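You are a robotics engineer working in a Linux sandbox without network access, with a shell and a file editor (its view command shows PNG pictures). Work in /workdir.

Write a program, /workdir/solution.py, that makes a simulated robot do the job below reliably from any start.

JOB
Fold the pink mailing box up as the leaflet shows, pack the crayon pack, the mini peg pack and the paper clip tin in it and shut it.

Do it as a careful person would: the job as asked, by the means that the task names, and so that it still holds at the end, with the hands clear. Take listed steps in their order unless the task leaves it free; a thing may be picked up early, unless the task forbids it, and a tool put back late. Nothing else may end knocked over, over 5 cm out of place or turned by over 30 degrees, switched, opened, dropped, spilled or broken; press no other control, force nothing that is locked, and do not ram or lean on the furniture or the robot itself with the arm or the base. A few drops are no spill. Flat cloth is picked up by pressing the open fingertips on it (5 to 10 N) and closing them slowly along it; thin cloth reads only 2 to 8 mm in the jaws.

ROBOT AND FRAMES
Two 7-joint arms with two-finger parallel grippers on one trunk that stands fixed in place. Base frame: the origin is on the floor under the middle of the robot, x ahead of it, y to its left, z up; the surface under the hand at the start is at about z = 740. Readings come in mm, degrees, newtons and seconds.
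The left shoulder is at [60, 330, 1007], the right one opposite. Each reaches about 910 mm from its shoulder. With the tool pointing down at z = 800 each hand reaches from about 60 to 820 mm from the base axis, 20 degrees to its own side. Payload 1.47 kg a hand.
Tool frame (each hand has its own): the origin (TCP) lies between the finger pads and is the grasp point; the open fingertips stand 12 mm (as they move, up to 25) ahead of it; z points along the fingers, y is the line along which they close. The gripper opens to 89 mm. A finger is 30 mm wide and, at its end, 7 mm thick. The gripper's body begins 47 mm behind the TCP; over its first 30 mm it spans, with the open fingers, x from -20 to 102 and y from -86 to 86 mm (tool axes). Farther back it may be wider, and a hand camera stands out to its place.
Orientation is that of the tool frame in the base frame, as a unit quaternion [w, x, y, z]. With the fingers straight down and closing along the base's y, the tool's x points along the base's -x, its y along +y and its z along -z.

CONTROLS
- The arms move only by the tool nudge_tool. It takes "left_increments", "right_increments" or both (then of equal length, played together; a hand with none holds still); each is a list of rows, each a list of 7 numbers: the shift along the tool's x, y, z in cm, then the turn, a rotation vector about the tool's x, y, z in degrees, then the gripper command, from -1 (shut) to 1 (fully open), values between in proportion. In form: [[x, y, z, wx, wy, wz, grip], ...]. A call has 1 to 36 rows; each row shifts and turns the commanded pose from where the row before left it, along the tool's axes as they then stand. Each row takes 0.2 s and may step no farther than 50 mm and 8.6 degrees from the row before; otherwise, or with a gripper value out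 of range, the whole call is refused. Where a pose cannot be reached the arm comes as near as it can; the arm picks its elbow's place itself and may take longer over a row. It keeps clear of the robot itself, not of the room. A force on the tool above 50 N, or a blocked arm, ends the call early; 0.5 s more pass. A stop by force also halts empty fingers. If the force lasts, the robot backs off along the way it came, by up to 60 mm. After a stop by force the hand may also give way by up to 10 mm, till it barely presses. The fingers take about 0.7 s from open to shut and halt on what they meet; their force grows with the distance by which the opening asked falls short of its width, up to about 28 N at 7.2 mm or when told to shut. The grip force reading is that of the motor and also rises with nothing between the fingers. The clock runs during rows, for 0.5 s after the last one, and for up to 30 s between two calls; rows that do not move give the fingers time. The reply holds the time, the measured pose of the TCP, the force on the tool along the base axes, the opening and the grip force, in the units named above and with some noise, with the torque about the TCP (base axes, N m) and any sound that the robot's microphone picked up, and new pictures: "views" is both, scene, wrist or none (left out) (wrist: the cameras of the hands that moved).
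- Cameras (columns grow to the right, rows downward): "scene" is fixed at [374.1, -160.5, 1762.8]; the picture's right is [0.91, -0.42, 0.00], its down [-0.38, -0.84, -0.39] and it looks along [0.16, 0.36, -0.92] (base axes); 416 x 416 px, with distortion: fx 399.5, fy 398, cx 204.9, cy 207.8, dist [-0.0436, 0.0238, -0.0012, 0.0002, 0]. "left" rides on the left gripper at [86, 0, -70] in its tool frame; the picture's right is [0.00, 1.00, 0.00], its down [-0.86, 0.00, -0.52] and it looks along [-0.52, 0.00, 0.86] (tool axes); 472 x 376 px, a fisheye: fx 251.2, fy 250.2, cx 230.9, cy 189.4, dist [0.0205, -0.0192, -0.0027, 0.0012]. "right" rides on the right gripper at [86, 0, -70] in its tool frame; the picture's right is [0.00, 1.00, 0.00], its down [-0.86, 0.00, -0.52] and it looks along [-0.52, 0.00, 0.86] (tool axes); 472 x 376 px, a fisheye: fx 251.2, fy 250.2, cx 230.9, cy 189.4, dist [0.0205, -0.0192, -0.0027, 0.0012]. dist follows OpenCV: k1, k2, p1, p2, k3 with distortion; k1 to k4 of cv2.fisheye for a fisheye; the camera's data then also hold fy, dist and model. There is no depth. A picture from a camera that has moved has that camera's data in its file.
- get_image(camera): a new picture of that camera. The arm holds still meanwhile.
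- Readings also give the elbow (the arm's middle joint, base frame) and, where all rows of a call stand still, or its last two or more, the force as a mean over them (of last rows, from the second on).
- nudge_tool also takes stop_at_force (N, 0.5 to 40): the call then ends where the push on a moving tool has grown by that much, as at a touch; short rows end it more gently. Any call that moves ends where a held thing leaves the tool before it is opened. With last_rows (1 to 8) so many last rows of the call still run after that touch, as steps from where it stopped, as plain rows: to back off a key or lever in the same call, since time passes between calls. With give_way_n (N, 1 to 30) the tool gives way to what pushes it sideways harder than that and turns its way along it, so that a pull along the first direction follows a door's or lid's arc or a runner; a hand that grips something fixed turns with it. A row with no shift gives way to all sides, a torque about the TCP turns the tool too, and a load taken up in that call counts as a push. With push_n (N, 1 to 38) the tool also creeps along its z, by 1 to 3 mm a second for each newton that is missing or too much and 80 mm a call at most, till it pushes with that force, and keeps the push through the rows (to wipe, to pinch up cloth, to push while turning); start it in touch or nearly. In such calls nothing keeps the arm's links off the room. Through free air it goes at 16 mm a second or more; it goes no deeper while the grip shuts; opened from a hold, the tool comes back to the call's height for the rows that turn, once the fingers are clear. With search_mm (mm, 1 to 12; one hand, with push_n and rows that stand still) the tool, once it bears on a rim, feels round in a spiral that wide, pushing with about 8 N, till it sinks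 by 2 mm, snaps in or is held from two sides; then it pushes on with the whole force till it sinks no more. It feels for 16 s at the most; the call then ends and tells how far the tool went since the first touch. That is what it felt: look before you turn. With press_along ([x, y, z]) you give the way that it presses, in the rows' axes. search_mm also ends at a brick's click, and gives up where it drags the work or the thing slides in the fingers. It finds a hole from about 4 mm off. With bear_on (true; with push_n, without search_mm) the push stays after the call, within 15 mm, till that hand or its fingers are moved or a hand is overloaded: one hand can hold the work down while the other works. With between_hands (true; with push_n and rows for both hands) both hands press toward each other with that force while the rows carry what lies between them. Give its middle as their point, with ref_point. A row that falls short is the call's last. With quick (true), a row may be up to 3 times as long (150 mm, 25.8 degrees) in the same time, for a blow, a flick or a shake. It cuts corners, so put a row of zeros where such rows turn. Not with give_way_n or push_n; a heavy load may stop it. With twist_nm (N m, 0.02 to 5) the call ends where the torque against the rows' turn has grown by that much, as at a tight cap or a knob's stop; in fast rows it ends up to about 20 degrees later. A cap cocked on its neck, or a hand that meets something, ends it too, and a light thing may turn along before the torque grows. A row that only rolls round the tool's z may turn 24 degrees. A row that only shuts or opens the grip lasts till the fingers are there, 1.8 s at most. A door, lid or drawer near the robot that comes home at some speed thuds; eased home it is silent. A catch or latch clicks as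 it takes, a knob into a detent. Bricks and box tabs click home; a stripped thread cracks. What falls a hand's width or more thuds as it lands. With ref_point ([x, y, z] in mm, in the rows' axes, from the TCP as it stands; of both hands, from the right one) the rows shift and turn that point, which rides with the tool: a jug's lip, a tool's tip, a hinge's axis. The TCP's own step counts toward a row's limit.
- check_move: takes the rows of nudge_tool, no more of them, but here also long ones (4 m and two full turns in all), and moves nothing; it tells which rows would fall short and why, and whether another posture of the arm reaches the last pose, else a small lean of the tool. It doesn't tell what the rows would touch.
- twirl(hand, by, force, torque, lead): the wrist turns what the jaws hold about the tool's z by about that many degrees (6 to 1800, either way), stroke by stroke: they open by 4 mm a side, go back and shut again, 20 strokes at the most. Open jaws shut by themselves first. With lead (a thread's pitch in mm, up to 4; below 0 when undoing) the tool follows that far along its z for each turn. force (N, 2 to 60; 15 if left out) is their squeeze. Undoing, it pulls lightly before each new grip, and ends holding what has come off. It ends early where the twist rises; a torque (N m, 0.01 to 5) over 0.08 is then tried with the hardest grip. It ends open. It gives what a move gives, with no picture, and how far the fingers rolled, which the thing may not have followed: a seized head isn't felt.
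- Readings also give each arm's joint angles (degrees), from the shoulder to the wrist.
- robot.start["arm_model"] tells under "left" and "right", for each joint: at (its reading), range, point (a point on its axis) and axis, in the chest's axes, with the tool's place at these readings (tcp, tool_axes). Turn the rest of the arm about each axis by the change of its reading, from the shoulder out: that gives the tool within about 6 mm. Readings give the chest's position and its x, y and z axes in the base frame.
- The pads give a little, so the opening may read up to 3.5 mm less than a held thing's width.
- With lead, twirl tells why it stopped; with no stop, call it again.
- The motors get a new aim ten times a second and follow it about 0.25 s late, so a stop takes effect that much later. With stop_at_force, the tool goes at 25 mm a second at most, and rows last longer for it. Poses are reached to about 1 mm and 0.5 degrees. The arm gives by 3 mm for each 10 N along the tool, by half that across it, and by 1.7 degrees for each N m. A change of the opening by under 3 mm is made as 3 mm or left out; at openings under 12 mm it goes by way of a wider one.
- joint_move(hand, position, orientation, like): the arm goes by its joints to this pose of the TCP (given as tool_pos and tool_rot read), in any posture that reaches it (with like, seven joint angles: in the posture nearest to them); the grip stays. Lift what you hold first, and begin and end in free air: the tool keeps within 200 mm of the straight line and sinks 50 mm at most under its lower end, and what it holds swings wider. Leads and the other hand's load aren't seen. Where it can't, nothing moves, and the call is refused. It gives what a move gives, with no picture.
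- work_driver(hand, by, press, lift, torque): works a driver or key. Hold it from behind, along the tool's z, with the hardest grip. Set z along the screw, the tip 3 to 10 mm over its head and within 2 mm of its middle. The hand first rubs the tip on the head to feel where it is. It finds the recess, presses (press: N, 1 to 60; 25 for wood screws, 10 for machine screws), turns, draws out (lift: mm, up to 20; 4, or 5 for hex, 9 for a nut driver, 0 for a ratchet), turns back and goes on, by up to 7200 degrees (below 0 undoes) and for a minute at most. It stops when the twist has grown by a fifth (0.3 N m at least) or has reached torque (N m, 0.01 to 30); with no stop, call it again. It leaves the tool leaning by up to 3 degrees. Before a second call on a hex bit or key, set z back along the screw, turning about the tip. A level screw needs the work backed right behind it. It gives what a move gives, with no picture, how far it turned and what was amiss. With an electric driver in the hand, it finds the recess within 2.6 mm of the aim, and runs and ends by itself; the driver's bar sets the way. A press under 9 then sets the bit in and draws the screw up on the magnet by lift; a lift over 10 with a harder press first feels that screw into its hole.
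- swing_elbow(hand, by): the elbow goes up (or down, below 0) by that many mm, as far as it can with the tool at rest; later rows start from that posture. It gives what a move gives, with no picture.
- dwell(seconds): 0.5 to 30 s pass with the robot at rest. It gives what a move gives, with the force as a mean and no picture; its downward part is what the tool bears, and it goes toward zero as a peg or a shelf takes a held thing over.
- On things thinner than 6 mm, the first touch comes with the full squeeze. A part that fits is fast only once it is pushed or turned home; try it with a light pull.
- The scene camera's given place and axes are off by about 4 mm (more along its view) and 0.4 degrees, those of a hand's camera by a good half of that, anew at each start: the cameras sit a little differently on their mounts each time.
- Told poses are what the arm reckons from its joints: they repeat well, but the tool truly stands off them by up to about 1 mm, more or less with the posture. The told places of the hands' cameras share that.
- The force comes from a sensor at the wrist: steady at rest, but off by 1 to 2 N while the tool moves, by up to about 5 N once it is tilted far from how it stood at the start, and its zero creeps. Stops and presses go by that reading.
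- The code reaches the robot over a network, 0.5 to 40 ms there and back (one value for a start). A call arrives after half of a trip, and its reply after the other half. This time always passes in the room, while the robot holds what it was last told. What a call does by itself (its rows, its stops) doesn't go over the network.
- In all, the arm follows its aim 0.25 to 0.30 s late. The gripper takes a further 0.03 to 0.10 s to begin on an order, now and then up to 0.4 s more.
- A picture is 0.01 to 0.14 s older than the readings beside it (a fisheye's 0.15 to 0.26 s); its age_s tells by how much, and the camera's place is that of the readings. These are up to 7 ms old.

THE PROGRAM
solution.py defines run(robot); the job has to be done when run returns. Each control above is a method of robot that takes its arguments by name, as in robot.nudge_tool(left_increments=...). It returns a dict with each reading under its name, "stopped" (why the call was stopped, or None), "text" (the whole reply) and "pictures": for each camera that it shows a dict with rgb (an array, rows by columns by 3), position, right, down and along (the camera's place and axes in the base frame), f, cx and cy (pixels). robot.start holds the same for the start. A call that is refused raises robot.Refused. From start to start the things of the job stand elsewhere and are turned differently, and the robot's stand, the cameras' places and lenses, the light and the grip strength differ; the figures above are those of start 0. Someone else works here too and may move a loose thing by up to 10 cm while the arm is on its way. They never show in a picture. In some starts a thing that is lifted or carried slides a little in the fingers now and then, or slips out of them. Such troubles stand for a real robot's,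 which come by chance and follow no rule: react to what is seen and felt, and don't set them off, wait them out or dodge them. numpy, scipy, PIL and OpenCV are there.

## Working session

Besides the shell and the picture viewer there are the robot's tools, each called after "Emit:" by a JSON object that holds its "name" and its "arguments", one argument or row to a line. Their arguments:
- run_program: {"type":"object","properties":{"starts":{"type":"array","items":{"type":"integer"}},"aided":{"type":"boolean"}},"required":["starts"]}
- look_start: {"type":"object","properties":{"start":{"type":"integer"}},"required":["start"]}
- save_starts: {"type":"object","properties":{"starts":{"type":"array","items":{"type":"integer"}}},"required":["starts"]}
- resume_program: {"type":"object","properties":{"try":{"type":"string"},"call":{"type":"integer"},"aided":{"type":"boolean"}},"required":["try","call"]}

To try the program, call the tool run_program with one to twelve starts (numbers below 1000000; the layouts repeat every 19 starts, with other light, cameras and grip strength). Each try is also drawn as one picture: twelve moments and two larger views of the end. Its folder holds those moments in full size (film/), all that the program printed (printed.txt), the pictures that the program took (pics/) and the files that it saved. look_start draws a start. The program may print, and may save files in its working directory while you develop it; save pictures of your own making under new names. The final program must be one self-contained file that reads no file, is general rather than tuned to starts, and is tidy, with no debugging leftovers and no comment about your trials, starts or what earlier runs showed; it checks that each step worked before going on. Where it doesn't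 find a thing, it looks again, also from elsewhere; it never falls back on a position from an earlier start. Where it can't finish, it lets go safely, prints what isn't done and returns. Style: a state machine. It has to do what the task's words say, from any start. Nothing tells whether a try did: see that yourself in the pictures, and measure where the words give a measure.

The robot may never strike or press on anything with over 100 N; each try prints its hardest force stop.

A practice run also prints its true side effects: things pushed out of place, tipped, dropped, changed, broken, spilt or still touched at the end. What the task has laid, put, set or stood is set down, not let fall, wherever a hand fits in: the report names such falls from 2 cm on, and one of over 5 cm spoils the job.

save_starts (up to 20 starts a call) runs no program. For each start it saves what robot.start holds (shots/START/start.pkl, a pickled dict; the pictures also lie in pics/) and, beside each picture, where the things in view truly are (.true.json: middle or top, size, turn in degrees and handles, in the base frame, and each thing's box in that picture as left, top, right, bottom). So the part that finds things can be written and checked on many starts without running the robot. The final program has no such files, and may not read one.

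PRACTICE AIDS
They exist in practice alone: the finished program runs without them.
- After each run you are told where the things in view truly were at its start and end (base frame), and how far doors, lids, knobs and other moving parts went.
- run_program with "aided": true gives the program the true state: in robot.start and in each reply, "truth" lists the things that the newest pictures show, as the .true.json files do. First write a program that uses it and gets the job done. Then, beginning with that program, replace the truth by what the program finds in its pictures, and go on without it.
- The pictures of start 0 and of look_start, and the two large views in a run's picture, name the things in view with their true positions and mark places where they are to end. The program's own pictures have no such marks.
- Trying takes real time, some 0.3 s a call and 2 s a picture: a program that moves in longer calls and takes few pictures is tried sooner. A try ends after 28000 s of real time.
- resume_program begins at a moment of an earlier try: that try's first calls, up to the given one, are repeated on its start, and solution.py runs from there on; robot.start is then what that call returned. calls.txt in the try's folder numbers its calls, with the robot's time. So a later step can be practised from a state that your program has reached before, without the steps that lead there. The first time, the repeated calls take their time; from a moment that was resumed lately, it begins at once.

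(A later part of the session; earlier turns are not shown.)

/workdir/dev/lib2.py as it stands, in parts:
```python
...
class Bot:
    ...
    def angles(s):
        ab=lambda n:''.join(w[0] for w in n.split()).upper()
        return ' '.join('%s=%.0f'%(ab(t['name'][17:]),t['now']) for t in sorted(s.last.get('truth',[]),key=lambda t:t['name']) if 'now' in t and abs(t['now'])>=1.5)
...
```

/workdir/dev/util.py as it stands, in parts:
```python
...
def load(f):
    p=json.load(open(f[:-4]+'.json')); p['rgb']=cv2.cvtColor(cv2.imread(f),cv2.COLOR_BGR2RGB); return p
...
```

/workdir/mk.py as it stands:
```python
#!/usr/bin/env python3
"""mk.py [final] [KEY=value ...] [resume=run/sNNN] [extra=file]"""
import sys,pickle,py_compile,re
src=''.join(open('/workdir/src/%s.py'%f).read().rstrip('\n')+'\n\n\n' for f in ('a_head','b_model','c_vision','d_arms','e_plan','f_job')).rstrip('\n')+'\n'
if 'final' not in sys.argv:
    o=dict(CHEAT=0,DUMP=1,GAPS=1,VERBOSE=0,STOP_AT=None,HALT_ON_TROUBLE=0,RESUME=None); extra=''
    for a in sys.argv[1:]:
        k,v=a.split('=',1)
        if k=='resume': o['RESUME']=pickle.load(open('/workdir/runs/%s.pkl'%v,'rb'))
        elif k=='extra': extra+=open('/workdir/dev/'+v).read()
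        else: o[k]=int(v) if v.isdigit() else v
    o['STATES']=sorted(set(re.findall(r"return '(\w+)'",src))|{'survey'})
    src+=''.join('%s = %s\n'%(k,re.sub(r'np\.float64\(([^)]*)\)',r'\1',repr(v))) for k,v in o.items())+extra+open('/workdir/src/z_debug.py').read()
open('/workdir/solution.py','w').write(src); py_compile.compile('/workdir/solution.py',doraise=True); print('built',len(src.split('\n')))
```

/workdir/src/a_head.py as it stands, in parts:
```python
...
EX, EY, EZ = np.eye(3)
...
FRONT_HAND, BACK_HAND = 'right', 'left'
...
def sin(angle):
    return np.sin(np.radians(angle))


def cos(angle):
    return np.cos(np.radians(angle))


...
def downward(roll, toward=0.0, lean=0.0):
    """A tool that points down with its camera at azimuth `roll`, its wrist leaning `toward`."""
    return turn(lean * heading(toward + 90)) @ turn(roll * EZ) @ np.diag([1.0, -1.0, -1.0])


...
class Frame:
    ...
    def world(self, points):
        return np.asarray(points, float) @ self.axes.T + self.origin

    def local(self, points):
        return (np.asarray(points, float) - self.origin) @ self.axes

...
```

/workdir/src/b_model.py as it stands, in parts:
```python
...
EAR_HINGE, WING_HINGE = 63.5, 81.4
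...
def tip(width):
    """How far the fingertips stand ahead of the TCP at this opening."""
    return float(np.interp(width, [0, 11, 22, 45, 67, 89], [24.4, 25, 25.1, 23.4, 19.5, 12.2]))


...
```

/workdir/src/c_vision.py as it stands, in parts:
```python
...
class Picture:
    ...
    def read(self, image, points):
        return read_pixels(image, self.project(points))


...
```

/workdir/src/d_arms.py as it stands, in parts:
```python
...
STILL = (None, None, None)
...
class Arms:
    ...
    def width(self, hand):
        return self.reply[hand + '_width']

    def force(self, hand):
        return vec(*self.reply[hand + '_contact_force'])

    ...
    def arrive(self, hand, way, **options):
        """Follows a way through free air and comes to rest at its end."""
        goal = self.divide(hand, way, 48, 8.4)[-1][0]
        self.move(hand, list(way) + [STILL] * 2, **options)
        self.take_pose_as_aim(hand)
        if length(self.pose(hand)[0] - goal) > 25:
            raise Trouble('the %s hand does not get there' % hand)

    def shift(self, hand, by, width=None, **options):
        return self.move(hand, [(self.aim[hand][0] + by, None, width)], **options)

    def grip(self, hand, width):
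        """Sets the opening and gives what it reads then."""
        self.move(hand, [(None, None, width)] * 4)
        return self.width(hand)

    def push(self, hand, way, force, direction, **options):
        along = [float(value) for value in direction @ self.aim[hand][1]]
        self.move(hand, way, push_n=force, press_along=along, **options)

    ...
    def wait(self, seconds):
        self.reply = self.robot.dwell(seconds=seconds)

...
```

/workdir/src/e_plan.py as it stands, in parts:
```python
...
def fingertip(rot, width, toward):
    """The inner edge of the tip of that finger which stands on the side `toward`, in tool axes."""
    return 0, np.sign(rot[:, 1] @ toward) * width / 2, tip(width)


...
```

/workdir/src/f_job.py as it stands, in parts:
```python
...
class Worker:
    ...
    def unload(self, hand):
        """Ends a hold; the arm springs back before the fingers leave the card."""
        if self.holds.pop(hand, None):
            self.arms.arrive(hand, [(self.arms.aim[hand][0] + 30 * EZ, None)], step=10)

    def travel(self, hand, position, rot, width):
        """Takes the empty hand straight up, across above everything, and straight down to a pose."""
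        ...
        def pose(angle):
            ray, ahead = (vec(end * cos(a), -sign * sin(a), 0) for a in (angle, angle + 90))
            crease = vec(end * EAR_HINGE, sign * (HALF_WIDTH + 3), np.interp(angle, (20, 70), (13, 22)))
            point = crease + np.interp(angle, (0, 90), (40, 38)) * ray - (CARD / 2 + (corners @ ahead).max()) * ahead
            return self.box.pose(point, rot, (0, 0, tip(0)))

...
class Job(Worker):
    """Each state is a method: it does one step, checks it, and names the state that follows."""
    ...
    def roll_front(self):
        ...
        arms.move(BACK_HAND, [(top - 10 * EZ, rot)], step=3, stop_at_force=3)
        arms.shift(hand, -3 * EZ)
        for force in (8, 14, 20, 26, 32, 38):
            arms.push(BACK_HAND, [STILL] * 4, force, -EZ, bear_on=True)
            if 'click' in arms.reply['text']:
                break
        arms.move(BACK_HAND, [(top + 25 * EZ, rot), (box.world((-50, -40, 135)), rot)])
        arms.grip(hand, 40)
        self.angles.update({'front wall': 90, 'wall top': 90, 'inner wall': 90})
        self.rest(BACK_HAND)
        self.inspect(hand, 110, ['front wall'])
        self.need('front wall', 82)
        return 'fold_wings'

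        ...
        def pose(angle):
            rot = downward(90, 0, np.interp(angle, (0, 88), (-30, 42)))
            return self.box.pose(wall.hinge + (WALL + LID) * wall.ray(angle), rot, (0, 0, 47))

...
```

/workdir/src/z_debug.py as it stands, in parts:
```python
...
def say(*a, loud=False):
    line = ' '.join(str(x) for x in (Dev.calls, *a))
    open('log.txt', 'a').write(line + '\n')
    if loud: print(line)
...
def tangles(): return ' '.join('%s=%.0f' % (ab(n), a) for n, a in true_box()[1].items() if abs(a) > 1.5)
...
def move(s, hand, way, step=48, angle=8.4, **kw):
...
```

```bash
cd /workdir && grep -n "def roll" -A75 runs/028_start11/solution.py | head -130; tail -40 runs/039_start1/log.txt
```

```text
230:    def roll(s,wp=8,pre=3):
231-        h=s.F; k=s.K; f=s.f; R0=down(90); sg=np.sign(R0[0,1]); v=28
232-        def G(a,z,w,lam): return f.pose((a,v,z),lean(R0,0,lam),(0,-sg*w/2,tipz(w)))+(w,)
233-        L=lambda t,w:s.log(h,t,(0,-sg*w/2,tipz(w)))
234-        s.go(h,[G(140,120,66,15),G(140,78,66,15)],step=20)
235-        s.go(h,[G(112,80,66,15),G(85,88,66,15),G(60,86,66,15),G(44,76,66,15),G(34,64,66,15),G(31,54,66,15)]+[G(31,54,w,15) for w in (60,54,48,42)],step=8); L('close',42)
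236-        for gs in ((20,30,40),(50,60,70,80,90)):
237-            way=[]
238-            for g in gs:
239-                r=np.interp(g,[10,50],[31,33]); a=62-r*cosd(g)-1.5*sind(g); lam=np.interp(g,[10,60],[15,0]); z=59-r*sind(g)+1.5*cosd(g)
240-                w=max(13,(70.5-a)/cosd(lam))
241-                way+=[G(a,z,w,lam)]*2
242-            s.go(h,way,step=4); L('roll%d'%g,w); print('  w',round(w),s.last[h+'_width'],s.last[h+'_gripper_force'])
243-        R=lean(R0,90,20); P=lambda z:f.pose((63.5,v,z),R,(0,0,24.4))
244-        s.go(h,[P(20)]+[(None,None,wp)]*3,ang=5); s.log(h,'pinch'); print('  w',s.last[h+'_width'],s.last[h+'_gripper_force'],tab(s))
245-        R=lean(down(180),-150,22); P,Q=f.pose((63,-42,62),R,(0,0,24.4))
246-        s.go(k,[f.pose((-40,-10,75),lean(down(180),180,25),(0,0,24.4)),(P+EZ*12,Q)]); s.J(k)
247-        s.go(k,[(P-10*EZ,Q)],step=3,stop_at_force=3); s.log(k,'touch')
248-        if pre: s.go(h,[(s.cmd[h][0]-EZ*pre,None)]); print(s.force(h))
249-        for n in (8,14,20,26,32,38):
250-            r=s.go(k,[(None,None)]*4,push_n=n,bear_on=True,press_along=[float(x) for x in -Q.T@EZ]); print(n,s.force(k),s.force(h),tab(s))
251-            if 'click' in r['text']: break
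252-        s.go(k,[(P+EZ*25,Q),f.pose((-40,-40,110),R,(0,0,24.4))])
253-        s.go(h,[(None,None,40)]*4); s.log(h,'open'); print(tab(s))
254-def run(robot):
255-    s=Job(robot); F,K=s.F,s.K; s.w[K]=0
256-    s.roll(8,3)
257-    s.away(F); s.away(K); s.log(F,'end',full=True); s.pic('scene')
76 == fold_sides t=151 S-=79
83  m01 err [-0.6  0.2  0.1] moved [1.3 2. ] -0.0 
91      r [ 28.2 135.7  30.6] off 9 F [ 0.7 -0.9  2.8] w 30.5 
91         [13, 59, 16, 59, -5, 83, 115] reach 33 
94      r [ 27.7 104.4  79.9] off 9 F [ 0.3 -0.3  0.2] w 30.5 
94         [11, 48, 18, 71, -3, 82, 117] reach 58 
97  m02 err [-0.4  0.3  0.1] moved [ 2.2 -0. ] -0.9 S+ 82/82 
97 == fold_front_ears t=189 S+=82 S-=79
99      l [-43.4  -0.5  39.9] off 16 F [-1.  -1.1  0.2] w 0.0 
99         [14, 23, 22, 126, 22, 21, 103] reach 251 
105  m03 err [ 0.3 -0.2  0.2] moved [1.1 2.2] 0.0 
112  m04 err [-2.6 -0.2  0.2] moved [1.5 1.6] -0.3 FE+ 86/87 
119  m05 err [-2.8 -0.3  0.4] moved [0.2 0.6] -0.1 FE- 85/86 
119 == fold_back_ears t=239 S+=74 S-=72 FE+=87 FE-=86
120      l [-388.6  -43.7  201.8] off 18 F [ 0.2 -0.1  0.1] w 88.8 
120         [-5, -17, 3, 139, 1, 58, 67] reach 293 
127  m06 err [-1.3  0.1  0.2] moved [-1.   1.3] 0.1 
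134  m07 err [-1.9 -0.2 -0.1] moved [-0.4  1.4] 0.3 FE+ 80/87 BE+ 90/87 
141  m08 err [-0.4 -0.   0.2] moved [-0.5  1. ] 0.0 BE- 88/87 
141 == raise_front t=289 S+=73 S-=72 FE+=87 FE-=86 BE+=87 BE-=87
142      r [296.9 -37.4 203.4] off 17 F [ 0.3 -0.1  0.2] w 88.8 
142         [5, -17, -6, 139, -2, 58, 70] reach 293 
149  m09 err [ 0.5  0.  -0. ] moved [1.8 2. ] -0.1 
156  m10 err [-2.2  0.1  0.1] moved [1.  1.3] -0.2 
164      r [176.6  -0.   32.2] off 7 F [-0.6 -0.7 -0.8] w 30.0 
164         [0, 13, 7, 138, 42, 31, -29] reach 317 
170  m11 err [1.5 0.4 0.3] moved [-0.2  1.6] -0.2 FE+ 91/87 FE- 91/86 FW 47/46 WT 17/3 IW 27/20 
170 == roll_front t=344 S+=83 S-=80 FE+=87 FE-=86 BE+=87 BE-=87 FW=46 WT=3 IW=20
173      r [57.6 29.  71.2] off 22 F [ -1.4 -13.7  36.1] w 22.4 
174     STOP stopped in row 4 (right hand): the force on the tool passed its limit at 50 N (the readings are from after the
174 TROUBLE roll_front stopped in row 4 (right hand): the force on the tool passed its limit at 50 N (the readings are from after the stop); the commanded pose is now the measured one
174 END roll_front t=359 S+=84 S-=84 FE+=90 FE-=90 BE+=87 BE-=87 FW=90 WT=22 IW=112
```

```bash
cd /workdir && ls runs/039_start1 runs/039_start1/film runs/028_start11 && cat runs/028_start11/printed.txt | head -50; cat runs/040_start1/log.txt | tail -20; python3 -c "
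import json,glob
f=glob.glob('shots/1/pics/*scene*.true.json')[0]
d=json.load(open(f))
for t in (d if isinstance(d,list) else d.get('things',d)):
    print(t)
" | cut -c1-420
```

```text
runs/028_start11:
calls.txt
film
film.png
pics
printed.txt
solution.py

runs/039_start1:
calls.txt
film
film.png
log.txt
m01.pkl
m02.pkl
m03.pkl
m04.pkl
m05.pkl
m06.pkl
m07.pkl
m08.pkl
m09.pkl
m10.pkl
m11.pkl
pics
printed.txt
s076.pkl
s097.pkl
s119.pkl
s141.pkl
s170.pkl
solution.py

runs/039_start1/film:
00_0s.png
01_17s.png
02_45s.png
03_66s.png
04_95s.png
05_120s.png
06_157s.png
07_185s.png
08_224s.png
09_265s.png
10_317s.png
11_360s.png
2 224 close [31.  28.3 56.6] F [ 0.7 -0.   4.2] FW=91 IW=80 LBE=87 LFE=92 LS=81 RBE=87 RFE=92 RS=83 WT=18 @ 471 -41 741 -89 
3 226 roll40 [33.3 28.2 46.7] F [-0.1 -2.6 12.4] IW=100 LFE=91 LS=82 RFE=91 WT=17 @ 471 -41 741 -89 
  w 35 37.6 5.2
4 229 roll90 [51.8 28.5 42.5] F [-4.  -8.  29.7] FW=89 IW=113 LFE=90 LS=84 RFE=90 RS=84 WT=26 @ 471 -41 741 -89 
  w 13 21.2 21.7
5 231 pinch [59.1 31.5 36.4] F [ 1.8 -2.2 28.8] FW=90 IW=115 LS=86 RS=86 WT=42 @ 471 -41 741 -89 
  w 18.9 16.2 tab 41.0 9.2 (89.6 42.4 115.0)
   J left [36, 19, 12, 127, 3, 12, 135]
7 234 touch [ 60.3 -46.6  58.8] F [-0.3 -0.4  1.7] IW=120 LS=88 RS=88 WT=58 @ 471 -42 742 -89 
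[-2.3 -1.9  7.1]
8 [-1.4  2.3  8.8] [-1.9 -2.4  6.8] tab 60.4 3.2 (90.5 60.3 119.2)
14 [-2.6  3.6 14.8] [-1.5 -2.8  6.6] tab 60.3 3.1 (90.4 60.9 118.6)
20 [-3.8  5.1 19.3] [-1.  -3.3  6.3] tab 60.4 3.0 (90.4 61.9 117.7)
26 [-5.6  7.2 26.1] [ 0.  -3.8  4.4] tab 60.4 2.3 (90.0 69.2 110.8)
   SOUND ['heard: click, click'] []
32 [-7.5  9.  31.8] [ 1.5 -3.9  2.2] tab 60.5 1.0 (89.6 81.3 99.1)
15 245 open [63.3 31.  22.4] F [0.1 0.1 0.6] IW=99 LS=89 RS=89 WT=80 @ 471 -42 742 -89 
tab 59.2 1.2 (89.5 79.9 99.2)
17 250 end [277.3 -45.3 136.4] F [0.  0.  0.4] FW=90 IW=99 LFE=90 LS=89 RFE=90 WT=80 @ 471 -42 742 -89 
170 == roll_front t=344 S+=83 S-=80 FE+=87 FE-=86 BE+=87 BE-=87 FW=46 WT=3 IW=20
172 in [83.6 28.7 89.9] F [1.6 0.9 2.6] w 66.4 S+=83 S-=79 FE+=93 FE-=92  FW=91 WT=11 IW=36
173 (43, 68, 90, 15) [72.2 28.3 87.1] F [ 0.5 -1.1  5.3] w 49.7 S+=83 S-=79 FE+=93 FE-=92  FW=91 WT=13 IW=40
174 (43, 60, 86, 15) [69. 29. 81.] F [ 0.6 -0.3  7.1] w 44.8 S+=83 S-=79 FE+=93 FE-=92  FW=91 WT=14 IW=43
175 (45, 53, 84, 12) [66.7 29.  77.4] F [-0.2 -0.   7.3] w 40.5 S+=83 S-=79 FE+=94 FE-=92  FW=91 WT=15 IW=45
176 (47, 47, 83, 9) [67.  28.9 72.5] F [0.7 0.4 6.5] w 37.5 S+=82 S-=79 FE+=93 FE-=92  FW=91 WT=12 IW=38
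177 (47, 43, 79, 6) [63.6 29.1 69.9] F [ 0.3 -0.6  7.3] w 34.0 S+=82 S-=79 FE+=104 FE-=100  FW=92 WT=15 IW=42
178 (47, 40, 75, 3) [60.9 29.1 68.4] F [0.7 0.1 7.3] w 30.5 S+=82 S-=79 FE+=94 FE-=93  FW=91 WT=17 IW=47
179 (47, 37, 72, 0) [58.8 29.2 67.4] F [ 1.3 -2.4  9.7] w 30.0 S+=82 S-=79 FE+=101 FE-=98  FW=92 WT=19 IW=49
180      r [57.8 28.8 67.4] off 9 F [ 1.8 -3.6 15.6] w 30.0 
180 (49, 33, 70, 0) [57.8 28.8 67.4] F [ 1.8 -3.6 15.6] w 30.0 S+=82 S-=79 FE+=106 FE-=102  FW=92 WT=20 IW=48
181      r [57.  29.  66.4] off 13 F [ 1.  -5.5 20.9] w 30.0 
181 (52, 29, 69, 0) [57.  29.  66.4] F [ 1.  -5.5 20.9] w 30.0 S+=82 S-=79 FE+=107 FE-=101  FW=92 WT=25 IW=48
182      r [58.7 29.7 60.5] off 11 F [-0.5 -3.2 16.5] w 32.7 
182 (55, 25, 68.5, 0) [58.7 29.7 60.5] F [-0.5 -3.2 16.5] w 32.7 S+=82 S-=79 FE+=92 FE-=93  FW=90 WT=27 IW=52
182 END roll_front t=365 S+=82 S-=79 FE+=92 FE-=93 BE+=87 BE-=87 FW=90 WT=27 IW=52
{'name': 'pink mailing box', 'centre': [503.0, 45.0, 741.0], 'size': [173.0, 133.0, 3.0], 'yaw': 84.0, 'tilt': 0, 'foot_top_z': [740.0, 743.0], 'box': [137, 235, 204, 267]}
{'name': 'crayon pack', 'centre': [651.0, -227.0, 748.0], 'size': [92.0, 44.0, 16.0], 'yaw': 111.0, 'tilt': 0, 'foot_top_z': [740.0, 756.0], 'box': [254, 258, 295, 279]}
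{'name': 'pink mailing box inside', 'top': [501.0, 45.0, 743.0], 'size': [146.0, 96.0], 'yaw': 84.0}
{'name': 'mini peg pack', 'centre': [633.0, 335.0, 748.0], 'size': [62.0, 40.0, 16.0], 'yaw': -12.0, 'tilt': 0, 'foot_top_z': [740.0, 756.0], 'box': [151, 209, 170, 218]}
{'name': 'paper clip tin', 'centre': [834.0, -315.0, 748.0], 'size': [48.0, 48.0, 16.0], 'yaw': -79.0, 'tilt': 0, 'foot_top_z': [740.0, 756.0], 'box': [337, 255, 357, 268]}
{'name': 'pink mailing box right front ear', 'centre': [607.0, 147.0, 741.0], 'handles': [[629.0, 141.0, 741.0]], 'moves': 'turns', 'axis': [-0.11, -0.99, 0.0], 'pivot': [578.0, 151.0, 741.0], 'now': -0.0, 'shut_open': [90.0, 0.0], 'box': [170, 228, 192, 235]}
{'name': 'pink mailing box right side', 'centre': [515.0, 157.0, 741.0], 'moves': 'turns', 'axis': [0.99, -0.11, 0.0], 'pivot': [512.0, 131.0, 741.0], 'now': -0.0, 'shut_open': [90.0, 0.0], 'box': [133, 230, 176, 243]}
{'name': 'box leaflet', 'centre': [817.0, 74.0, 873.0], 'size': [420.0, 193.0, 265.0], 'yaw': -82.0, 'tilt': 0, 'foot_top_z': [740.0, 1005.0], 'box': [183, 141, 314, 251]}
{'name': 'pink mailing box front wall', 'centre': [596.0, 35.0, 741.0], 'moves': 'turns', 'axis': [-0.11, -0.99, 0.0], 'pivot': [569.0, 38.0, 741.0], 'now': -0.0, 'shut_open': [90.0, 0.0], 'box': [177, 232, 220, 255]}
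{'name': 'pink mailing box wall top', 'centre': [625.0, 32.0, 741.0], 'moves': 'turns', 'axis': [-0.11, -0.99, 0.0], 'pivot': [622.0, 32.0, 741.0], 'now': -0.0, 'shut_open': [90.0, 0.0], 'box': [192, 232, 222, 251]}
{'name': 'pink mailing box right back ear', 'centre': [423.0, 167.0, 741.0], 'handles': [[400.0, 165.0, 741.0]], 'moves': 'turns', 'axis': [0.11, 0.99, 0.0], 'pivot': [452.0, 165.0, 741.0], 'now': 0.0, 'shut_open': [90.0, 0.0], 'box': [114, 238, 138, 248]}
{'name': 'pink mailing box inner wall', 'centre': [655.0, 28.0, 741.0], 'handles': [[673.0, 27.0, 741.0]], 'moves': 'turns', 'axis': [-0.11, -0.99, 0.0], 'pivot': [628.0, 31.0, 741.0], 'now': -0.0, 'shut_open': [90.0, 0.0], 'box': [195, 229, 236, 251]}
{'name': 'pink mailing box back wall', 'centre': [410.0, 55.0, 741.0], 'moves': 'turns', 'axis': [0.11, 0.99, 0.0], 'pivot': [437.0, 52.0, 741.0], 'now': -0.0, 'shut_open': [90.0, 0.0], 'box': [119, 243, 159, 271]}
{'name': 'pink mailing box right lid wing', 'centre': [331.0, 166.0, 741.0], 'handles': [[320.0, 184.0, 741.0]], 'moves': 'turns', 'axis': [0.99, -0.11, 0.0], 'pivot': [331.0, 146.0, 741.0], 'now': 0.0, 'shut_open': [90.0, 0.0], 'box': [79, 246, 117, 256]}
{'name': 'pink mailing box left front ear', 'centre': [583.0, -77.0, 741.0], 'handles': [[606.0, -69.0, 741.0]], 'moves': 'turns', 'axis': [-0.11, -0.99, 0.0], 'pivot': [553.0, -75.0, 741.0], 'now': -0.0, 'shut_open': [90.0, 0.0], 'box': [204, 251, 229, 263]}
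{'name': 'pink mailing box left back ear', 'centre': [399.0, -58.0, 741.0], 'handles': [[377.0, -45.0, 741.0]], 'moves': 'turns', 'axis': [0.11, 0.99, 0.0], 'pivot': [428.0, -61.0, 741.0], 'now': 0.0, 'shut_open': [90.0, 0.0], 'box': [138, 266, 168, 279]}
```

```bash
cd /workdir && python3 -c "
from PIL import Image
im=Image.open('runs/039_start1/film.png'); print(im.size)
im=Image.open('runs/039_start1/film/11_360s.png'); print(im.size)
"; ls start0/pics; ls *.png dev/*.png 2>/dev/null | head -30
```

```text
(1280, 1000)
(640, 400)
000_left.json
000_left.png
000_right.json
000_right.png
000_scene.json
000_scene.png
```

View /workdir/runs/039_start1/film.png

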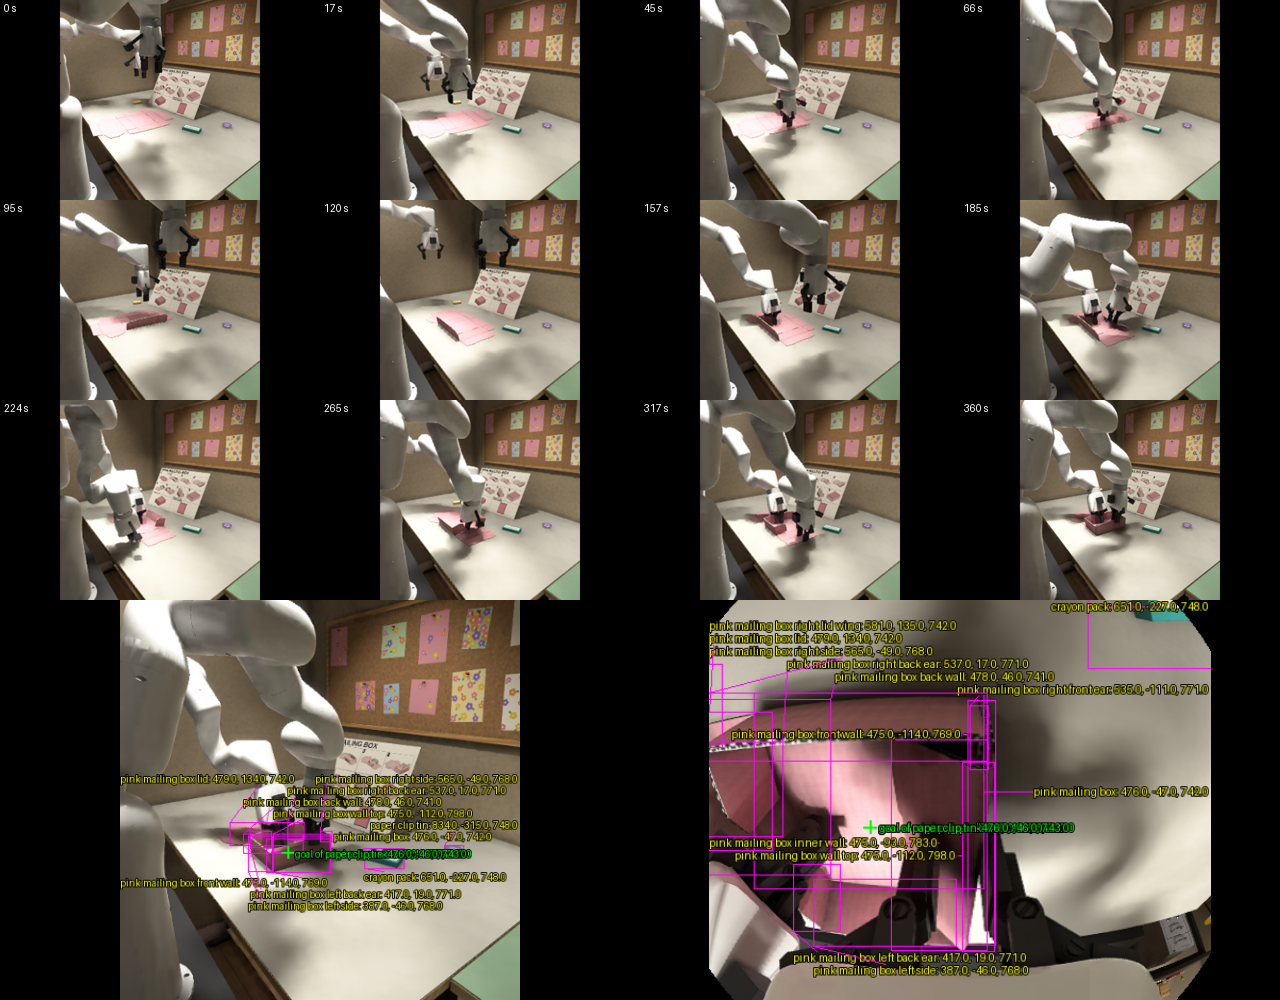

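```bash
cd /workdir && cat > dev/x1.py <<'EOF'
def roll_front(self):
    arms, hand, box = self.arms, FRONT_HAND, self.box
    def L(t, h=hand): say(t, box.local(arms.pose(h)[0]), 'F', arms.force(h) @ box.axes, 'w', arms.width(h), arms.reply[h+'_gripper_force'], tangles().replace('BE+=87 BE-=87', ''))
    def inner_finger(x, z, width, lean=15):
        rot = downward(90, 0, lean)
        return *box.pose((x, 28, z), rot, fingertip(rot, width, -EX)), width
    self.travel(hand, *inner_finger(140, 78, 66))
    sweep = [inner_finger(x, z, 66) for x, z in ((112, 80), (85, 88), (60, 86), (42, 78), (30, 66), (25, 54))]
    arms.move(hand, sweep + [inner_finger(25, 54, width) for width in (60, 54, 48)], step=8); L('in')
    for angle in range(20, 91, 10):
        radius, lean = 39, np.interp(angle, (10, 60), (15, 0))
        x, z = 62 - radius * cos(angle) - 1.5 * sin(angle), 59 - radius * sin(angle) + 1.5 * cos(angle)
        arms.move(hand, [inner_finger(x, z, max(13, (70.5 - x) / cos(lean)), lean)] * 2, step=4); L(angle)
        for _ in range(6):
            if arms.force(hand)[2] < 22: break
            arms.wait(1); L('  wait')
        else: break
    raise Halt
Job.roll_front = roll_front
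EOF
./mk.py CHEAT=1 HALT_ON_TROUBLE=1 resume=039_start1/s170 extra=x1.py
```

```text
built 1579
```

Emit:
{"name": "resume_program", "arguments": {
  "try": "039_start1",
  "call": 170,
  "aided": true
}}

```text
start 1: the program ran to its end; ended at 366 s after 12 calls; force stops 0; side effects: parcel is still touched; parcel inner is still touched; picture: runs/041_start1/film.png
truly, at the start (base frame, mm): pink mailing box middle [503.0, 45.0, 741.0], turned 84.0 degrees; crayon pack middle [651.0, -227.0, 748.0], turned 111.0 degrees; pink mailing box inside top [501.0, 45.0, 743.0], turned 84.0 degrees; mini peg pack middle [633.0, 335.0, 748.0], turned -12.0 degrees; paper clip tin middle [834.0, -315.0, 748.0], turned -79.0 degrees; pink mailing box right front ear middle [607.0, 147.0, 741.0], turned to -0.0 degrees (shut 90.0, open 0.0); pink mailing box right side middle [515.0, 157.0, 741.0], turned to -0.0 degrees (shut 90.0, open 0.0); box leaflet middle [817.0, 74.0, 873.0], turned -82.0 degrees; pink mailing box front wall middle [596.0, 35.0, 741.0], turned to -0.0 degrees (shut 90.0, open 0.0); pink mailing box wall top middle [625.0, 32.0, 741.0], turned to -0.0 degrees (shut 90.0, open 0.0); pink mailing box right back ear middle [423.0, 167.0, 741.0], turned to 0.0 degrees (shut 90.0, open 0.0); pink mailing box inner wall middle [655.0, 28.0, 741.0], turned to -0.0 degrees (shut 90.0, open 0.0); pink mailing box back wall middle [410.0, 55.0, 741.0], turned to -0.0 degrees (shut 90.0, open 0.0); pink mailing box right lid wing middle [331.0, 166.0, 741.0], turned to 0.0 degrees (shut 90.0, open 0.0); pink mailing box left front ear middle [583.0, -77.0, 741.0], turned to -0.0 degrees (shut 90.0, open 0.0); pink mailing box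 left back ear middle [399.0, -58.0, 741.0], turned to 0.0 degrees (shut 90.0, open 0.0)
truly, at the end (base frame, mm): pink mailing box middle [475.0, -48.0, 741.0], turned -1.0 degrees; crayon pack middle [651.0, -227.0, 748.0], turned 111.0 degrees; pink mailing box inside top [475.0, -46.0, 743.0], turned -1.0 degrees; paper clip tin middle [834.0, -315.0, 748.0], turned -79.0 degrees; pink mailing box wall top middle [474.0, -111.0, 797.0], turned to 43.3 degrees (shut 90.0, open 0.0); pink mailing box inner wall middle [474.0, -103.0, 774.0], turned to 123.4 degrees (shut 90.0, open 0.0); pink mailing box right front ear middle [532.0, -112.0, 770.0], turned to 89.8 degrees (shut 90.0, open 0.0); pink mailing box front wall middle [474.0, -114.0, 768.0], turned to 90.4 degrees (shut 90.0, open 0.0); pink mailing box back wall middle [477.0, 46.0, 741.0], turned to 0.3 degrees (shut 90.0, open 0.0); pink mailing box left back ear middle [418.0, 18.0, 769.0], turned to 87.0 degrees (shut 90.0, open 0.0); pink mailing box right back ear middle [535.0, 16.0, 769.0], turned to 86.6 degrees (shut 90.0, open 0.0); pink mailing box right side middle [563.0, -50.0, 768.0], turned to 87.0 degrees (shut 90.0, open 0.0); pink mailing box left front ear middle [415.0, -110.0, 770.0], turned to 89.8 degrees (shut 90.0, open 0.0); pink mailing box left side middle [387.0, -46.0, 768.0], turned to 87.0 degrees (shut 90.0, open 0.0); pink mailing box lid middle [479.0, 133.0, 742.0], turned to -0.3 degrees (shut 90.0, open 0.0); pink mailing box left lid wing middle [377.0, 139.0, 742.0], turned to 0.0 degrees (shut 90.0, open 0.0)
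truly, parts that move: pink mailing box right front ear turns from 90 (shut) to 0 (open) degrees: -0 at the start, -0 to 91.6 on the way, 89.8 at the end; pink mailing box right side turns from 90 (shut) to 0 (open) degrees: -0 at the start, -0 to 87 on the way, 87 at the end; pink mailing box front wall turns from 90 (shut) to 0 (open) degrees: -0 at the start, -0 to 90.6 on the way, 90.4 at the end; pink mailing box wall top turns from 90 (shut) to 0 (open) degrees: -0 at the start, -0 to 43.3 on the way, 43.3 at the end; pink mailing box right back ear turns from 90 (shut) to 0 (open) degrees: 0 at the start, 0 to 86.6 on the way, 86.6 at the end; pink mailing box inner wall turns from 90 (shut) to 0 (open) degrees: -0 at the start, -0 to 123.4 on the way, 123.4 at the end; pink mailing box back wall turns from 90 (shut) to 0 (open) degrees: -0 at the start, -0 to 0.3 on the way, 0.3 at the end; pink mailing box right lid wing turns from 90 (shut) to 0 (open) degrees: 0 at the start, 0 to 0 on the way, 0 at the end
182 END roll_front t=366 S+=87 S-=87 FE+=90 FE-=90 BE+=87 BE-=87 FW=90 WT=43 IW=123
```

```bash
cd /workdir && cat runs/041*/log.txt
```

```text
170 == roll_front t=344 S+=83 S-=80 FE+=87 FE-=86 BE+=87 BE-=87 FW=46 WT=3 IW=20
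172 in [54.  28.8 72. ] F [ 0.9 -1.6  3.1] w 49.1 1.1 S+=83 S-=79 FE+=92 FE-=92  FW=91 WT=15 IW=78
173 20 [50.8 28.7 69.4] F [ 0.  -1.3  6. ] w 48.9 2.6 S+=83 S-=80 FE+=91 FE-=92  FW=91 WT=15 IW=84
174      r [50.6 28.9 67.6] off 7 F [ 0.6 -3.6 11.1] w 46.4 
174 30 [50.6 28.9 67.6] F [ 0.6 -3.6 11.1] w 46.4 6.4 S+=83 S-=80 FE+=91 FE-=91  FW=91 WT=13 IW=93
175      r [50.9 28.9 66.4] off 10 F [ 1.4 -6.3 16.4] w 44.3 
175 40 [50.9 28.9 66.4] F [ 1.4 -6.3 16.4] w 44.3 11.6 S+=83 S-=81 FE+=90 FE-=90  FW=90 WT=12 IW=101
176      r [50.9 28.8 65.8] off 13 F [ 1.6 -7.  21.4] w 41.6 
176 50 [50.9 28.8 65.8] F [ 1.6 -7.  21.4] w 41.6 16.5 S+=83 S-=82 FE+=90 FE-=90  FW=90 WT=12 IW=106
177      r [50.9 29.2 65.1] off 15 F [ 0.5 -8.7 25.1] w 39.2 
177 60 [50.9 29.2 65.1] F [ 0.5 -8.7 25.1] w 39.2 18.0 S+=83 S-=82 FE+=90 FE-=90  FW=90 WT=14 IW=110
178   wait [52.1 29.3 64. ] F [ 1.4 -7.9 23. ] w 35.9 13.7 S+=84 S-=83 FE+=90 FE-=90  FW=90 WT=18 IW=113
179   wait [52.5 29.3 62. ] F [ 1.2 -6.  19.4] w 35.1 11.7 S+=84 S-=84 FE+=90 FE-=90  FW=90 WT=21 IW=116
180      r [55.6 29.7 60.9] off 14 F [ 2.9 -6.9 21.8] w 27.3 
180 70 [55.6 29.7 60.9] F [ 2.9 -6.9 21.8] w 27.3 10.3 S+=86 S-=86 FE+=90 FE-=90  FW=90 WT=32 IW=117
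181      r [58.1 31.  52. ] off 8 F [-3.2  2.4  5.5] w 19.2 
181         [20, 20, 6, 122, -3, 36, 30] reach 231 
181 80 [58.1 31.  52. ] F [-3.2  2.4  5.5] w 19.2 7.3 S+=87 S-=87 FE+=90 FE-=90  FW=90 WT=36 IW=123
182      r [60.7 30.8 49.8] off 8 F [-7.1  4.5  2.4] w 15.7 
182 90 [60.7 30.8 49.8] F [-7.1  4.5  2.4] w 15.7 8.0 S+=87 S-=87 FE+=90 FE-=90  FW=90 WT=43 IW=123
182 END roll_front t=366 S+=87 S-=87 FE+=90 FE-=90 BE+=87 BE-=87 FW=90 WT=43 IW=123
```

```bash
cd /workdir && python3 - <<'EOF'
import re
s=open('src/f_job.py').read()
a=s.index("        self.travel(hand, *inner_finger(140, 78, 66))")
b=s.index("        self.angles.update({'front wall': 90, 'wall top': 90, 'inner wall': 90})")
new='''        self.travel(hand, *inner_finger(140, 78, 66))
        sweep = [inner_finger(x, z, 66) for x, z in ((112, 80), (85, 88), (60, 86), (42, 78), (30, 66), (25, 54))]
        arms.move(hand, sweep + [inner_finger(25, 54, width) for width in (60, 54, 48)], step=8)
        for angle in range(20, 91, 10):
            lean = np.interp(angle, (10, 60), (15, 0))
            x, z = 62 - 39 * cos(angle) - 1.5 * sin(angle), 59 - 39 * sin(angle) + 1.5 * cos(angle)
            arms.move(hand, [inner_finger(x, z, max(13, (70.5 - x) / cos(lean)), lean)] * 2, step=4)
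            for _ in range(6):
                if arms.force(hand)[2] > 22:
                    arms.wait(1)
        arms.move(hand, [box.pose((EAR_HINGE, 28, 20), downward(90, 90, 20), (0, 0, tip(0)))], angle=5)
        arms.grip(hand, 8)
        top, rot = box.pose((63, -42, 62), downward(180, -150, 22), (0, 0, tip(0)))
        self.unload(BACK_HAND)
        arms.arrive(BACK_HAND, [box.pose((-40, -10, 75), downward(180, 180, 25), (0, 0, tip(0))), (top + 12 * EZ, rot)])
        arms.move(BACK_HAND, [(top - 10 * EZ, rot)], step=3, stop_at_force=3)
        arms.shift(hand, -3 * EZ)
        clicks = 0
        for force in (8, 14, 20, 26, 32, 38):
            if clicks < 2:
                arms.push(BACK_HAND, [STILL] * 4, force, -EZ, bear_on=True)
                clicks += arms.reply['text'].count('click')
        arms.arrive(BACK_HAND, [(top + 30 * EZ, rot)], step=10)
        arms.move(BACK_HAND, [(box.world((-50, -40, 135)), rot)])
        arms.grip(hand, 40)
'''
s=s[:a]+new+s[b:]
open('src/f_job.py','w').write(s)
EOF
./mk.py CHEAT=1 HALT_ON_TROUBLE=1 resume=039_start1/s170
```

```text
built 1562
```

Emit:
{"name": "resume_program", "arguments": {
  "try": "039_start1",
  "call": 170,
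  "aided": true
}}

```text
start 1: the program ran to its end; ended at 698 s after 183 calls; force stops 0; side effects: parcel lid is still touched; picture: runs/042_start1/film.png
truly, at the start (base frame, mm): pink mailing box middle [503.0, 45.0, 741.0], turned 84.0 degrees; crayon pack middle [651.0, -227.0, 748.0], turned 111.0 degrees; pink mailing box inside top [501.0, 45.0, 743.0], turned 84.0 degrees; mini peg pack middle [633.0, 335.0, 748.0], turned -12.0 degrees; paper clip tin middle [834.0, -315.0, 748.0], turned -79.0 degrees; pink mailing box right front ear middle [607.0, 147.0, 741.0], turned to -0.0 degrees (shut 90.0, open 0.0); pink mailing box right side middle [515.0, 157.0, 741.0], turned to -0.0 degrees (shut 90.0, open 0.0); box leaflet middle [817.0, 74.0, 873.0], turned -82.0 degrees; pink mailing box front wall middle [596.0, 35.0, 741.0], turned to -0.0 degrees (shut 90.0, open 0.0); pink mailing box wall top middle [625.0, 32.0, 741.0], turned to -0.0 degrees (shut 90.0, open 0.0); pink mailing box right back ear middle [423.0, 167.0, 741.0], turned to 0.0 degrees (shut 90.0, open 0.0); pink mailing box inner wall middle [655.0, 28.0, 741.0], turned to -0.0 degrees (shut 90.0, open 0.0); pink mailing box back wall middle [410.0, 55.0, 741.0], turned to -0.0 degrees (shut 90.0, open 0.0); pink mailing box right lid wing middle [331.0, 166.0, 741.0], turned to 0.0 degrees (shut 90.0, open 0.0); pink mailing box left front ear middle [583.0, -77.0, 741.0], turned to -0.0 degrees (shut 90.0, open 0.0); pink mailing box left back ear middle [399.0, -58.0, 741.0], turned to 0.0 degrees (shut 90.0, open 0.0)
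truly, at the end (base frame, mm): pink mailing box middle [482.0, -44.0, 741.0], turned -2.0 degrees; crayon pack middle [485.0, -42.0, 751.0], turned -92.0 degrees; pink mailing box inside top [482.0, -42.0, 743.0], turned -2.0 degrees; mini peg pack middle [533.0, -39.0, 751.0], turned 87.0 degrees; paper clip tin middle [432.0, -42.0, 751.0], turned -81.0 degrees; pink mailing box lid middle [483.0, 9.0, 844.0], turned to 51.4 degrees (shut 90.0, open 0.0); pink mailing box lid flap middle [481.0, -45.0, 897.0], turned to 56.9 degrees (shut 90.0, open 0.0); pink mailing box left lid wing middle [398.0, -7.0, 837.0], turned to 83.4 degrees (shut 90.0, open 0.0); pink mailing box back wall middle [484.0, 32.0, 767.0], turned to 69.8 degrees (shut 90.0, open 0.0); pink mailing box right lid wing middle [565.0, -12.0, 836.0], turned to 87.0 degrees (shut 90.0, open 0.0); pink mailing box left back ear middle [425.0, 22.0, 769.0], turned to 88.0 degrees (shut 90.0, open 0.0); pink mailing box right back ear middle [541.0, 19.0, 769.0], turned to 88.0 degrees (shut 90.0, open 0.0); pink mailing box wall top middle [480.0, -108.0, 795.0], turned to 78.9 degrees (shut 90.0, open 0.0); pink mailing box front wall middle [480.0, -111.0, 768.0], turned to 89.6 degrees (shut 90.0, open 0.0); pink mailing box left side middle [394.0, -42.0, 768.0], turned to 88.7 degrees (shut 90.0, open 0.0); pink mailing box right side middle [569.0, -46.0, 768.0], turned to 88.7 degrees (shut 90.0, open 0.0)
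truly, parts that move: pink mailing box right front ear turns from 90 (shut) to 0 (open) degrees: -0 at the start, -0 to 91.8 on the way, 89.6 at the end; pink mailing box right side turns from 90 (shut) to 0 (open) degrees: -0 at the start, -0 to 88.8 on the way, 88.7 at the end; pink mailing box front wall turns from 90 (shut) to 0 (open) degrees: -0 at the start, -0 to 90.7 on the way, 89.6 at the end; pink mailing box wall top turns from 90 (shut) to 0 (open) degrees: -0 at the start, -0 to 80.9 on the way, 78.9 at the end; pink mailing box right back ear turns from 90 (shut) to 0 (open) degrees: 0 at the start, 0 to 90 on the way, 88 at the end; pink mailing box inner wall turns from 90 (shut) to 0 (open) degrees: -0 at the start, -0 to 123.8 on the way, 100.2 at the end; pink mailing box back wall turns from 90 (shut) to 0 (open) degrees: -0 at the start, -1.4 to 90.5 on the way, 69.8 at the end; pink mailing box right lid wing turns from 90 (shut) to 0 (open) degrees: 0 at the start, 0 to 148.5 on the way, 87 at the end
353 TROUBLE shut_lid the lid stands at 51 degrees
353 END shut_lid t=697 S+=89 S-=89 FE+=90 FE-=90 BE+=88 BE-=88 W+=87 W-=83 F=57 L=51 BW=70 FW=90 WT=79 IW=100
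```

```bash
cd /workdir && cat runs/042*/log.txt
```

```text
170 == roll_front t=344 S+=83 S-=80 FE+=87 FE-=86 BE+=87 BE-=87 FW=46 WT=3 IW=20
174      r [50.4 29.3 67.1] off 7 F [ 0.9 -3.8 11.5] w 47.2 
175      r [50.9 29.4 66. ] off 10 F [ 1.6 -7.  17.7] w 44.8 
176      r [50.6 29.4 65.1] off 12 F [ 1.1 -7.4 21.4] w 42.4 
177      r [50.6 29.7 64.4] off 15 F [ 0.5 -9.  25.3] w 40.5 
180      r [55.3 29.9 61.5] off 14 F [ 3.6 -8.6 24.8] w 28.9 
183      r [60.2 30.4 48.4] off 8 F [-7.   2.9  2. ] w 15.7 
183         [20, 20, 6, 123, -3, 36, 29] reach 234 
186      l [-47.7  -5.1  42.7] off 19 F [-1.1 -1.4  0.3] w 0.0 
186         [22, 22, 12, 125, 42, 24, 84] reach 252 
194     heard: click, click
195      l [ 52.6 -47.2  92.7] off 22 F [-1.1 -1.1 -0.2] w 0.0 
195         [47, 18, 2, 125, 14, 16, 125] reach 241 
201  m01 err [-2.2  0.1 -0. ] moved [-0.2  0.2] -0.1 FE- 85/90 BE+ 91/86 FW 88/90 WT 90/80 IW 90/100 
201 == fold_wings t=394 S+=89 S-=89 FE+=90 FE-=90 BE+=86 BE-=87 FW=90 WT=80 IW=100
208  m02 err [-0.7  0.2  0.1] moved [-2.1  2. ] -0.1 
216      l [-203.6   96.7   70.3] off 8 F [ 0.5 -0.3  0.2] w 40.5 
216         [23, 29, -6, 102, 6, 53, 102] reach 149 
223  m03 err [-0.5 -0.2 -0.1] moved [-1.6  2.1] 0.7 W+ 90/87 
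231      l [-202.7  -97.    70.9] off 6 F [ 0.2 -0.2 -0.4] w 39.7 
231         [25, -5, 2, 154, -6, 26, 123] reach 379 
238  m04 err [-0.2 -0.6  0. ] moved [-1.2  3. ] -0.9 W- 85/83 
253  m05 err [-3.2 -0.2 -0. ] moved [0. 0.] 0.0 F 49/45 
253 == raise_back t=490 S+=89 S-=89 FE+=90 FE-=90 BE+=86 BE-=87 W+=87 W-=83 F=45 FW=90 WT=79 IW=100
254      r [-132.1   -7.7   37.8] off 22 F [ 0.  -0.4 -0.1] w 0.0 
254         [34, 32, 9, 110, 19, 26, 116] reach 182 
261  m06 err [-0.6  1.  -0. ] moved [ 3.3 -4. ] 0.2 
271      r [80.2  3.6 94.9] off 8 F [ 0.3 -0.6 -0.5] w 0.0 
271         [-22, 16, 29, 134, 69, 50, -49] reach 308 
274  m07 err [-2.6  0.   0.1] moved [-1.2  1.1] 0.4 BE+ 91/87 BW 35/35 
274 == pack t=530 S+=89 S-=89 FE+=90 FE-=90 BE+=87 BE-=87 W+=87 W-=83 F=46 BW=35 FW=90 WT=79 IW=100
277   look crayon miss 8 err [2. 2.] 1 in box [179.5 175.2   8. ] tilt 0
282   look crayon miss 1 err [-0.2  0.3] 1 in box [-2.7  4.2 77. ] tilt 1
287   look crayon miss 2 err [-0.2  1.3] 0 in box [-2.7  4.2 11. ] tilt 0
287 == pack t=561 S+=89 S-=89 FE+=90 FE-=90 BE+=87 BE-=87 W+=87 W-=83 F=46 BW=34 FW=90 WT=79 IW=100
290   look mini p miss 3 err [0.5 0. ] 0 in box [-382.1  147.9    8. ] tilt 0
296   look mini p miss 4 err [ 0.8 -4.4] 1 in box [-4.4 50.1 76. ] tilt 0
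301   look mini p miss 4 err [-0.2 -0.4] 0 in box [-6.5 52.1 11. ] tilt 0
301 == pack t=594 S+=89 S-=89 FE+=90 FE-=90 BE+=87 BE-=87 W+=87 W-=83 F=46 BW=34 FW=90 WT=79 IW=100
303   look paper  miss 2 err [ 0.5 -1. ] 0 in box [264.5 359.6   8. ] tilt 0
308   look paper  miss 1 err [1. 0.] 0 in box [280.2 255.9  33. ] tilt 0
313   look paper  miss 2 err [ 1. -1.] 0 in box [282.2 254.9   8. ] tilt 0
313 == pack t=613 S+=89 S-=89 FE+=90 FE-=90 BE+=87 BE-=87 W+=87 W-=83 F=46 BW=34 FW=90 WT=79 IW=100
316   look paper  miss 1 err [1. 0.] 0 in box [282.2 254.9   8. ] tilt 0
322   look paper  miss 2 err [0.9 0.2] 0 in box [ -3.8 -45.9  78. ] tilt 0
327   look paper  miss 2 err [-0.1  1.2] 0 in box [ -0.8 -48.8  11. ] tilt 0
327 == pack t=642 S+=89 S-=89 FE+=90 FE-=90 BE+=87 BE-=87 W+=87 W-=83 F=46 BW=34 FW=90 WT=79 IW=100
327 == shut_lid t=642 S+=89 S-=89 FE+=90 FE-=90 BE+=87 BE-=87 W+=87 W-=83 F=46 BW=34 FW=90 WT=79 IW=100
331  m08 err [-2.2  0.2  0.3] moved [-0.2  0.6] -0.2 BE+ 92/87 
337      l [-242.     1.5   92.3] off 7 F [-10.8  -2.1   5.9] w 0.0 
340      r [154.3   0.4 109.2] off 15 F [ 0.5 -0.2  0. ] w 40.0 
340         [19, 3, -1, 133, 0, 42, 108] reach 274 
346      l [-54.   -0.2  63.4] off 13 F [-6.8 -8.1 21.8] w 74.0 
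347      l [-53.    0.5  62.1] off 17 F [ -7.3 -11.7  29.5] w 75.6 
349      l [-56.6   1.2  64.6] off 8 F [-3.3 -1.8 12.2] w 72.4 
353  m09 err [-3.4  0.   0. ] moved [-0.2  2.2] -0.3 F 88/57 L 38/51 BW 89/70 FW 84/90 
353 TROUBLE shut_lid the lid stands at 51 degrees
353 END shut_lid t=697 S+=89 S-=89 FE+=90 FE-=90 BE+=88 BE-=88 W+=87 W-=83 F=57 L=51 BW=70 FW=90 WT=79 IW=100
```

```bash
cd /workdir && sed -i 's/^\(\s*\)if off > 6 and not r and .push_n. not in kw and length(s.force(hand)) < 8: say(/\1if off > 6 and not r and "push_n" not in kw and length(s.force(hand)) < 8 and reach_left(hand, *tr[-1][:2]) < 30: say(/' src/z_debug.py && ./mk.py CHEAT=1 HALT_ON_TROUBLE=1 VERBOSE=1 resume=042_start1/s327; grep -n "def shut" -A60 runs/034_start11/solution.py | head -90
```

```text
built 1562
271:def shut1(s):
272-    K=s.K; F=s.F; f=s.f; H=V(-66.5,0,1.5); sg=np.sign(down(90)[0,1])
273-    def T(p,w,lam=40): return f.pose(p,lean(down(90),180,lam),(0,sg*(w/2+6.2),tipz(w)))+(w,)
274-    s.go(K,[T((-240,0,230),0),T((-240,0,120),0),T((-215,0,75),0)]); s.J(K)
275-    def P1(b): return T(H+175.5*rad(b)+1.5*rad(b-90)+20*(lean(down(90),180,40)[:,2] if b<50 else -rad(b)),0)
276-    for bs in ((35,45,55,65),(75,85,90)):
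277-        s.go(K,[P1(b) for b in bs],step=20); s.log(K,'back')
278-    def P2(l,r,w): return T(V(-66.5,0,55)+r*rad(90+l)+1.5*rad(l),w)
279-    for way in (((8,95,0),(16,85,0)),((22,75,20),(28,70,45),(34,66,70)),((40,66,70),(46,64,70)),((52,62,70),(58,60,70))):
280-        s.go(K,[P2(*x) for x in way],step=10); s.log(K,'lid')
281-    s.go(F,[(s.cmd[F][0]+EZ*6,None)]*2+[(s.cmd[F][0]+f.B@V(70,0,15),None),f.pose((140,0,100),down(0),(-15,0,24.4))+(40,)]); s.log(K,'free'); s.J(F)
282:def shut2(s,al=26):
283-    K=s.K; F=s.F; f=s.f; sg=np.sign(down(90)[0,1]); R=lean(down(90),180,40); w=70
284-    def KP(al):
285-        a=-70+w*cosd(40); z=55+1.5/cosd(al)+(a+66.5)*np.tan(np.radians(al))
286-        z=max(z,z+6.2*(cosd(40)*np.tan(np.radians(al))-sind(40)))
287-        return f.pose((a,0,z),R,(0,sg*w/2,tipz(w)))
288-    s.go(K,[KP(a) for a in (30,al)],step=6); s.log(K,'lid')
289-    C=V(-66.5,0,55)+122*V(cosd(al),0,sind(al))
290-    def FP(d):
291-        t=C+45*V(cosd(d),0,-sind(d))+1.5*V(sind(d),0,cosd(d))
292-        return f.pose((t[0],0,max(58.5,t[2]-9)),down(0),(-15,0,tipz(40)))+(40,)
293-    P,Q,_=FP(10); s.go(F,[(P+f.B@V(12,0,0),Q),(P,Q)],step=20)
294-    dmax=np.degrees(np.arccos((56.5-1.5-C[0])/45))
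295-    for ds in ((18,26,34,42),(50,58),(66,dmax)):
296-        s.go(F,[FP(d) for d in ds],step=5); s.log(F,'tuck',(-15,0,23.6))
297-    for a in (22,18,14):
298-        s.go(K,[KP(a)],step=3); s.log(K,'down'); print(s.force(F))
299-    s.go(F,[(s.cmd[F][0]+f.B@V(40,0,3),None)],step=10); s.log(K,'Fout')
300-    for a in (8,3):
301-        s.go(K,[KP(a)],step=3); s.log(K,'down')
302-    s.go(K,[(s.cmd[K][0]-EZ*12,None)],step=2,stop_at_force=15); s.log(K,'home')
303-    s.dwell(6); s.log(K,'home')
304-    s.go(K,[(s.cmd[K][0]+EZ*12-f.B@EX*2,None)],step=2); s.log(K,'up')
305-    s.go(K,[(s.cmd[K][0]+EZ*70-f.B@EX*20,None)],step=10); s.log(K,'up')
306-    s.away(K); s.away(F); s.log(F,'away'); s.dwell(20); s.pic('scene'); s.log(F,'end',full=True)
307-def run(robot):
308-    s=Job(robot); F,K=s.F,s.K; s.w[K]=30
309-    s.go(F,[(s.cmd[F][0]+EZ*70,None)]); s.pic('scene'); s.locate()
310-    hold_top(s); back(s); shut1(s); shut2(s)
```

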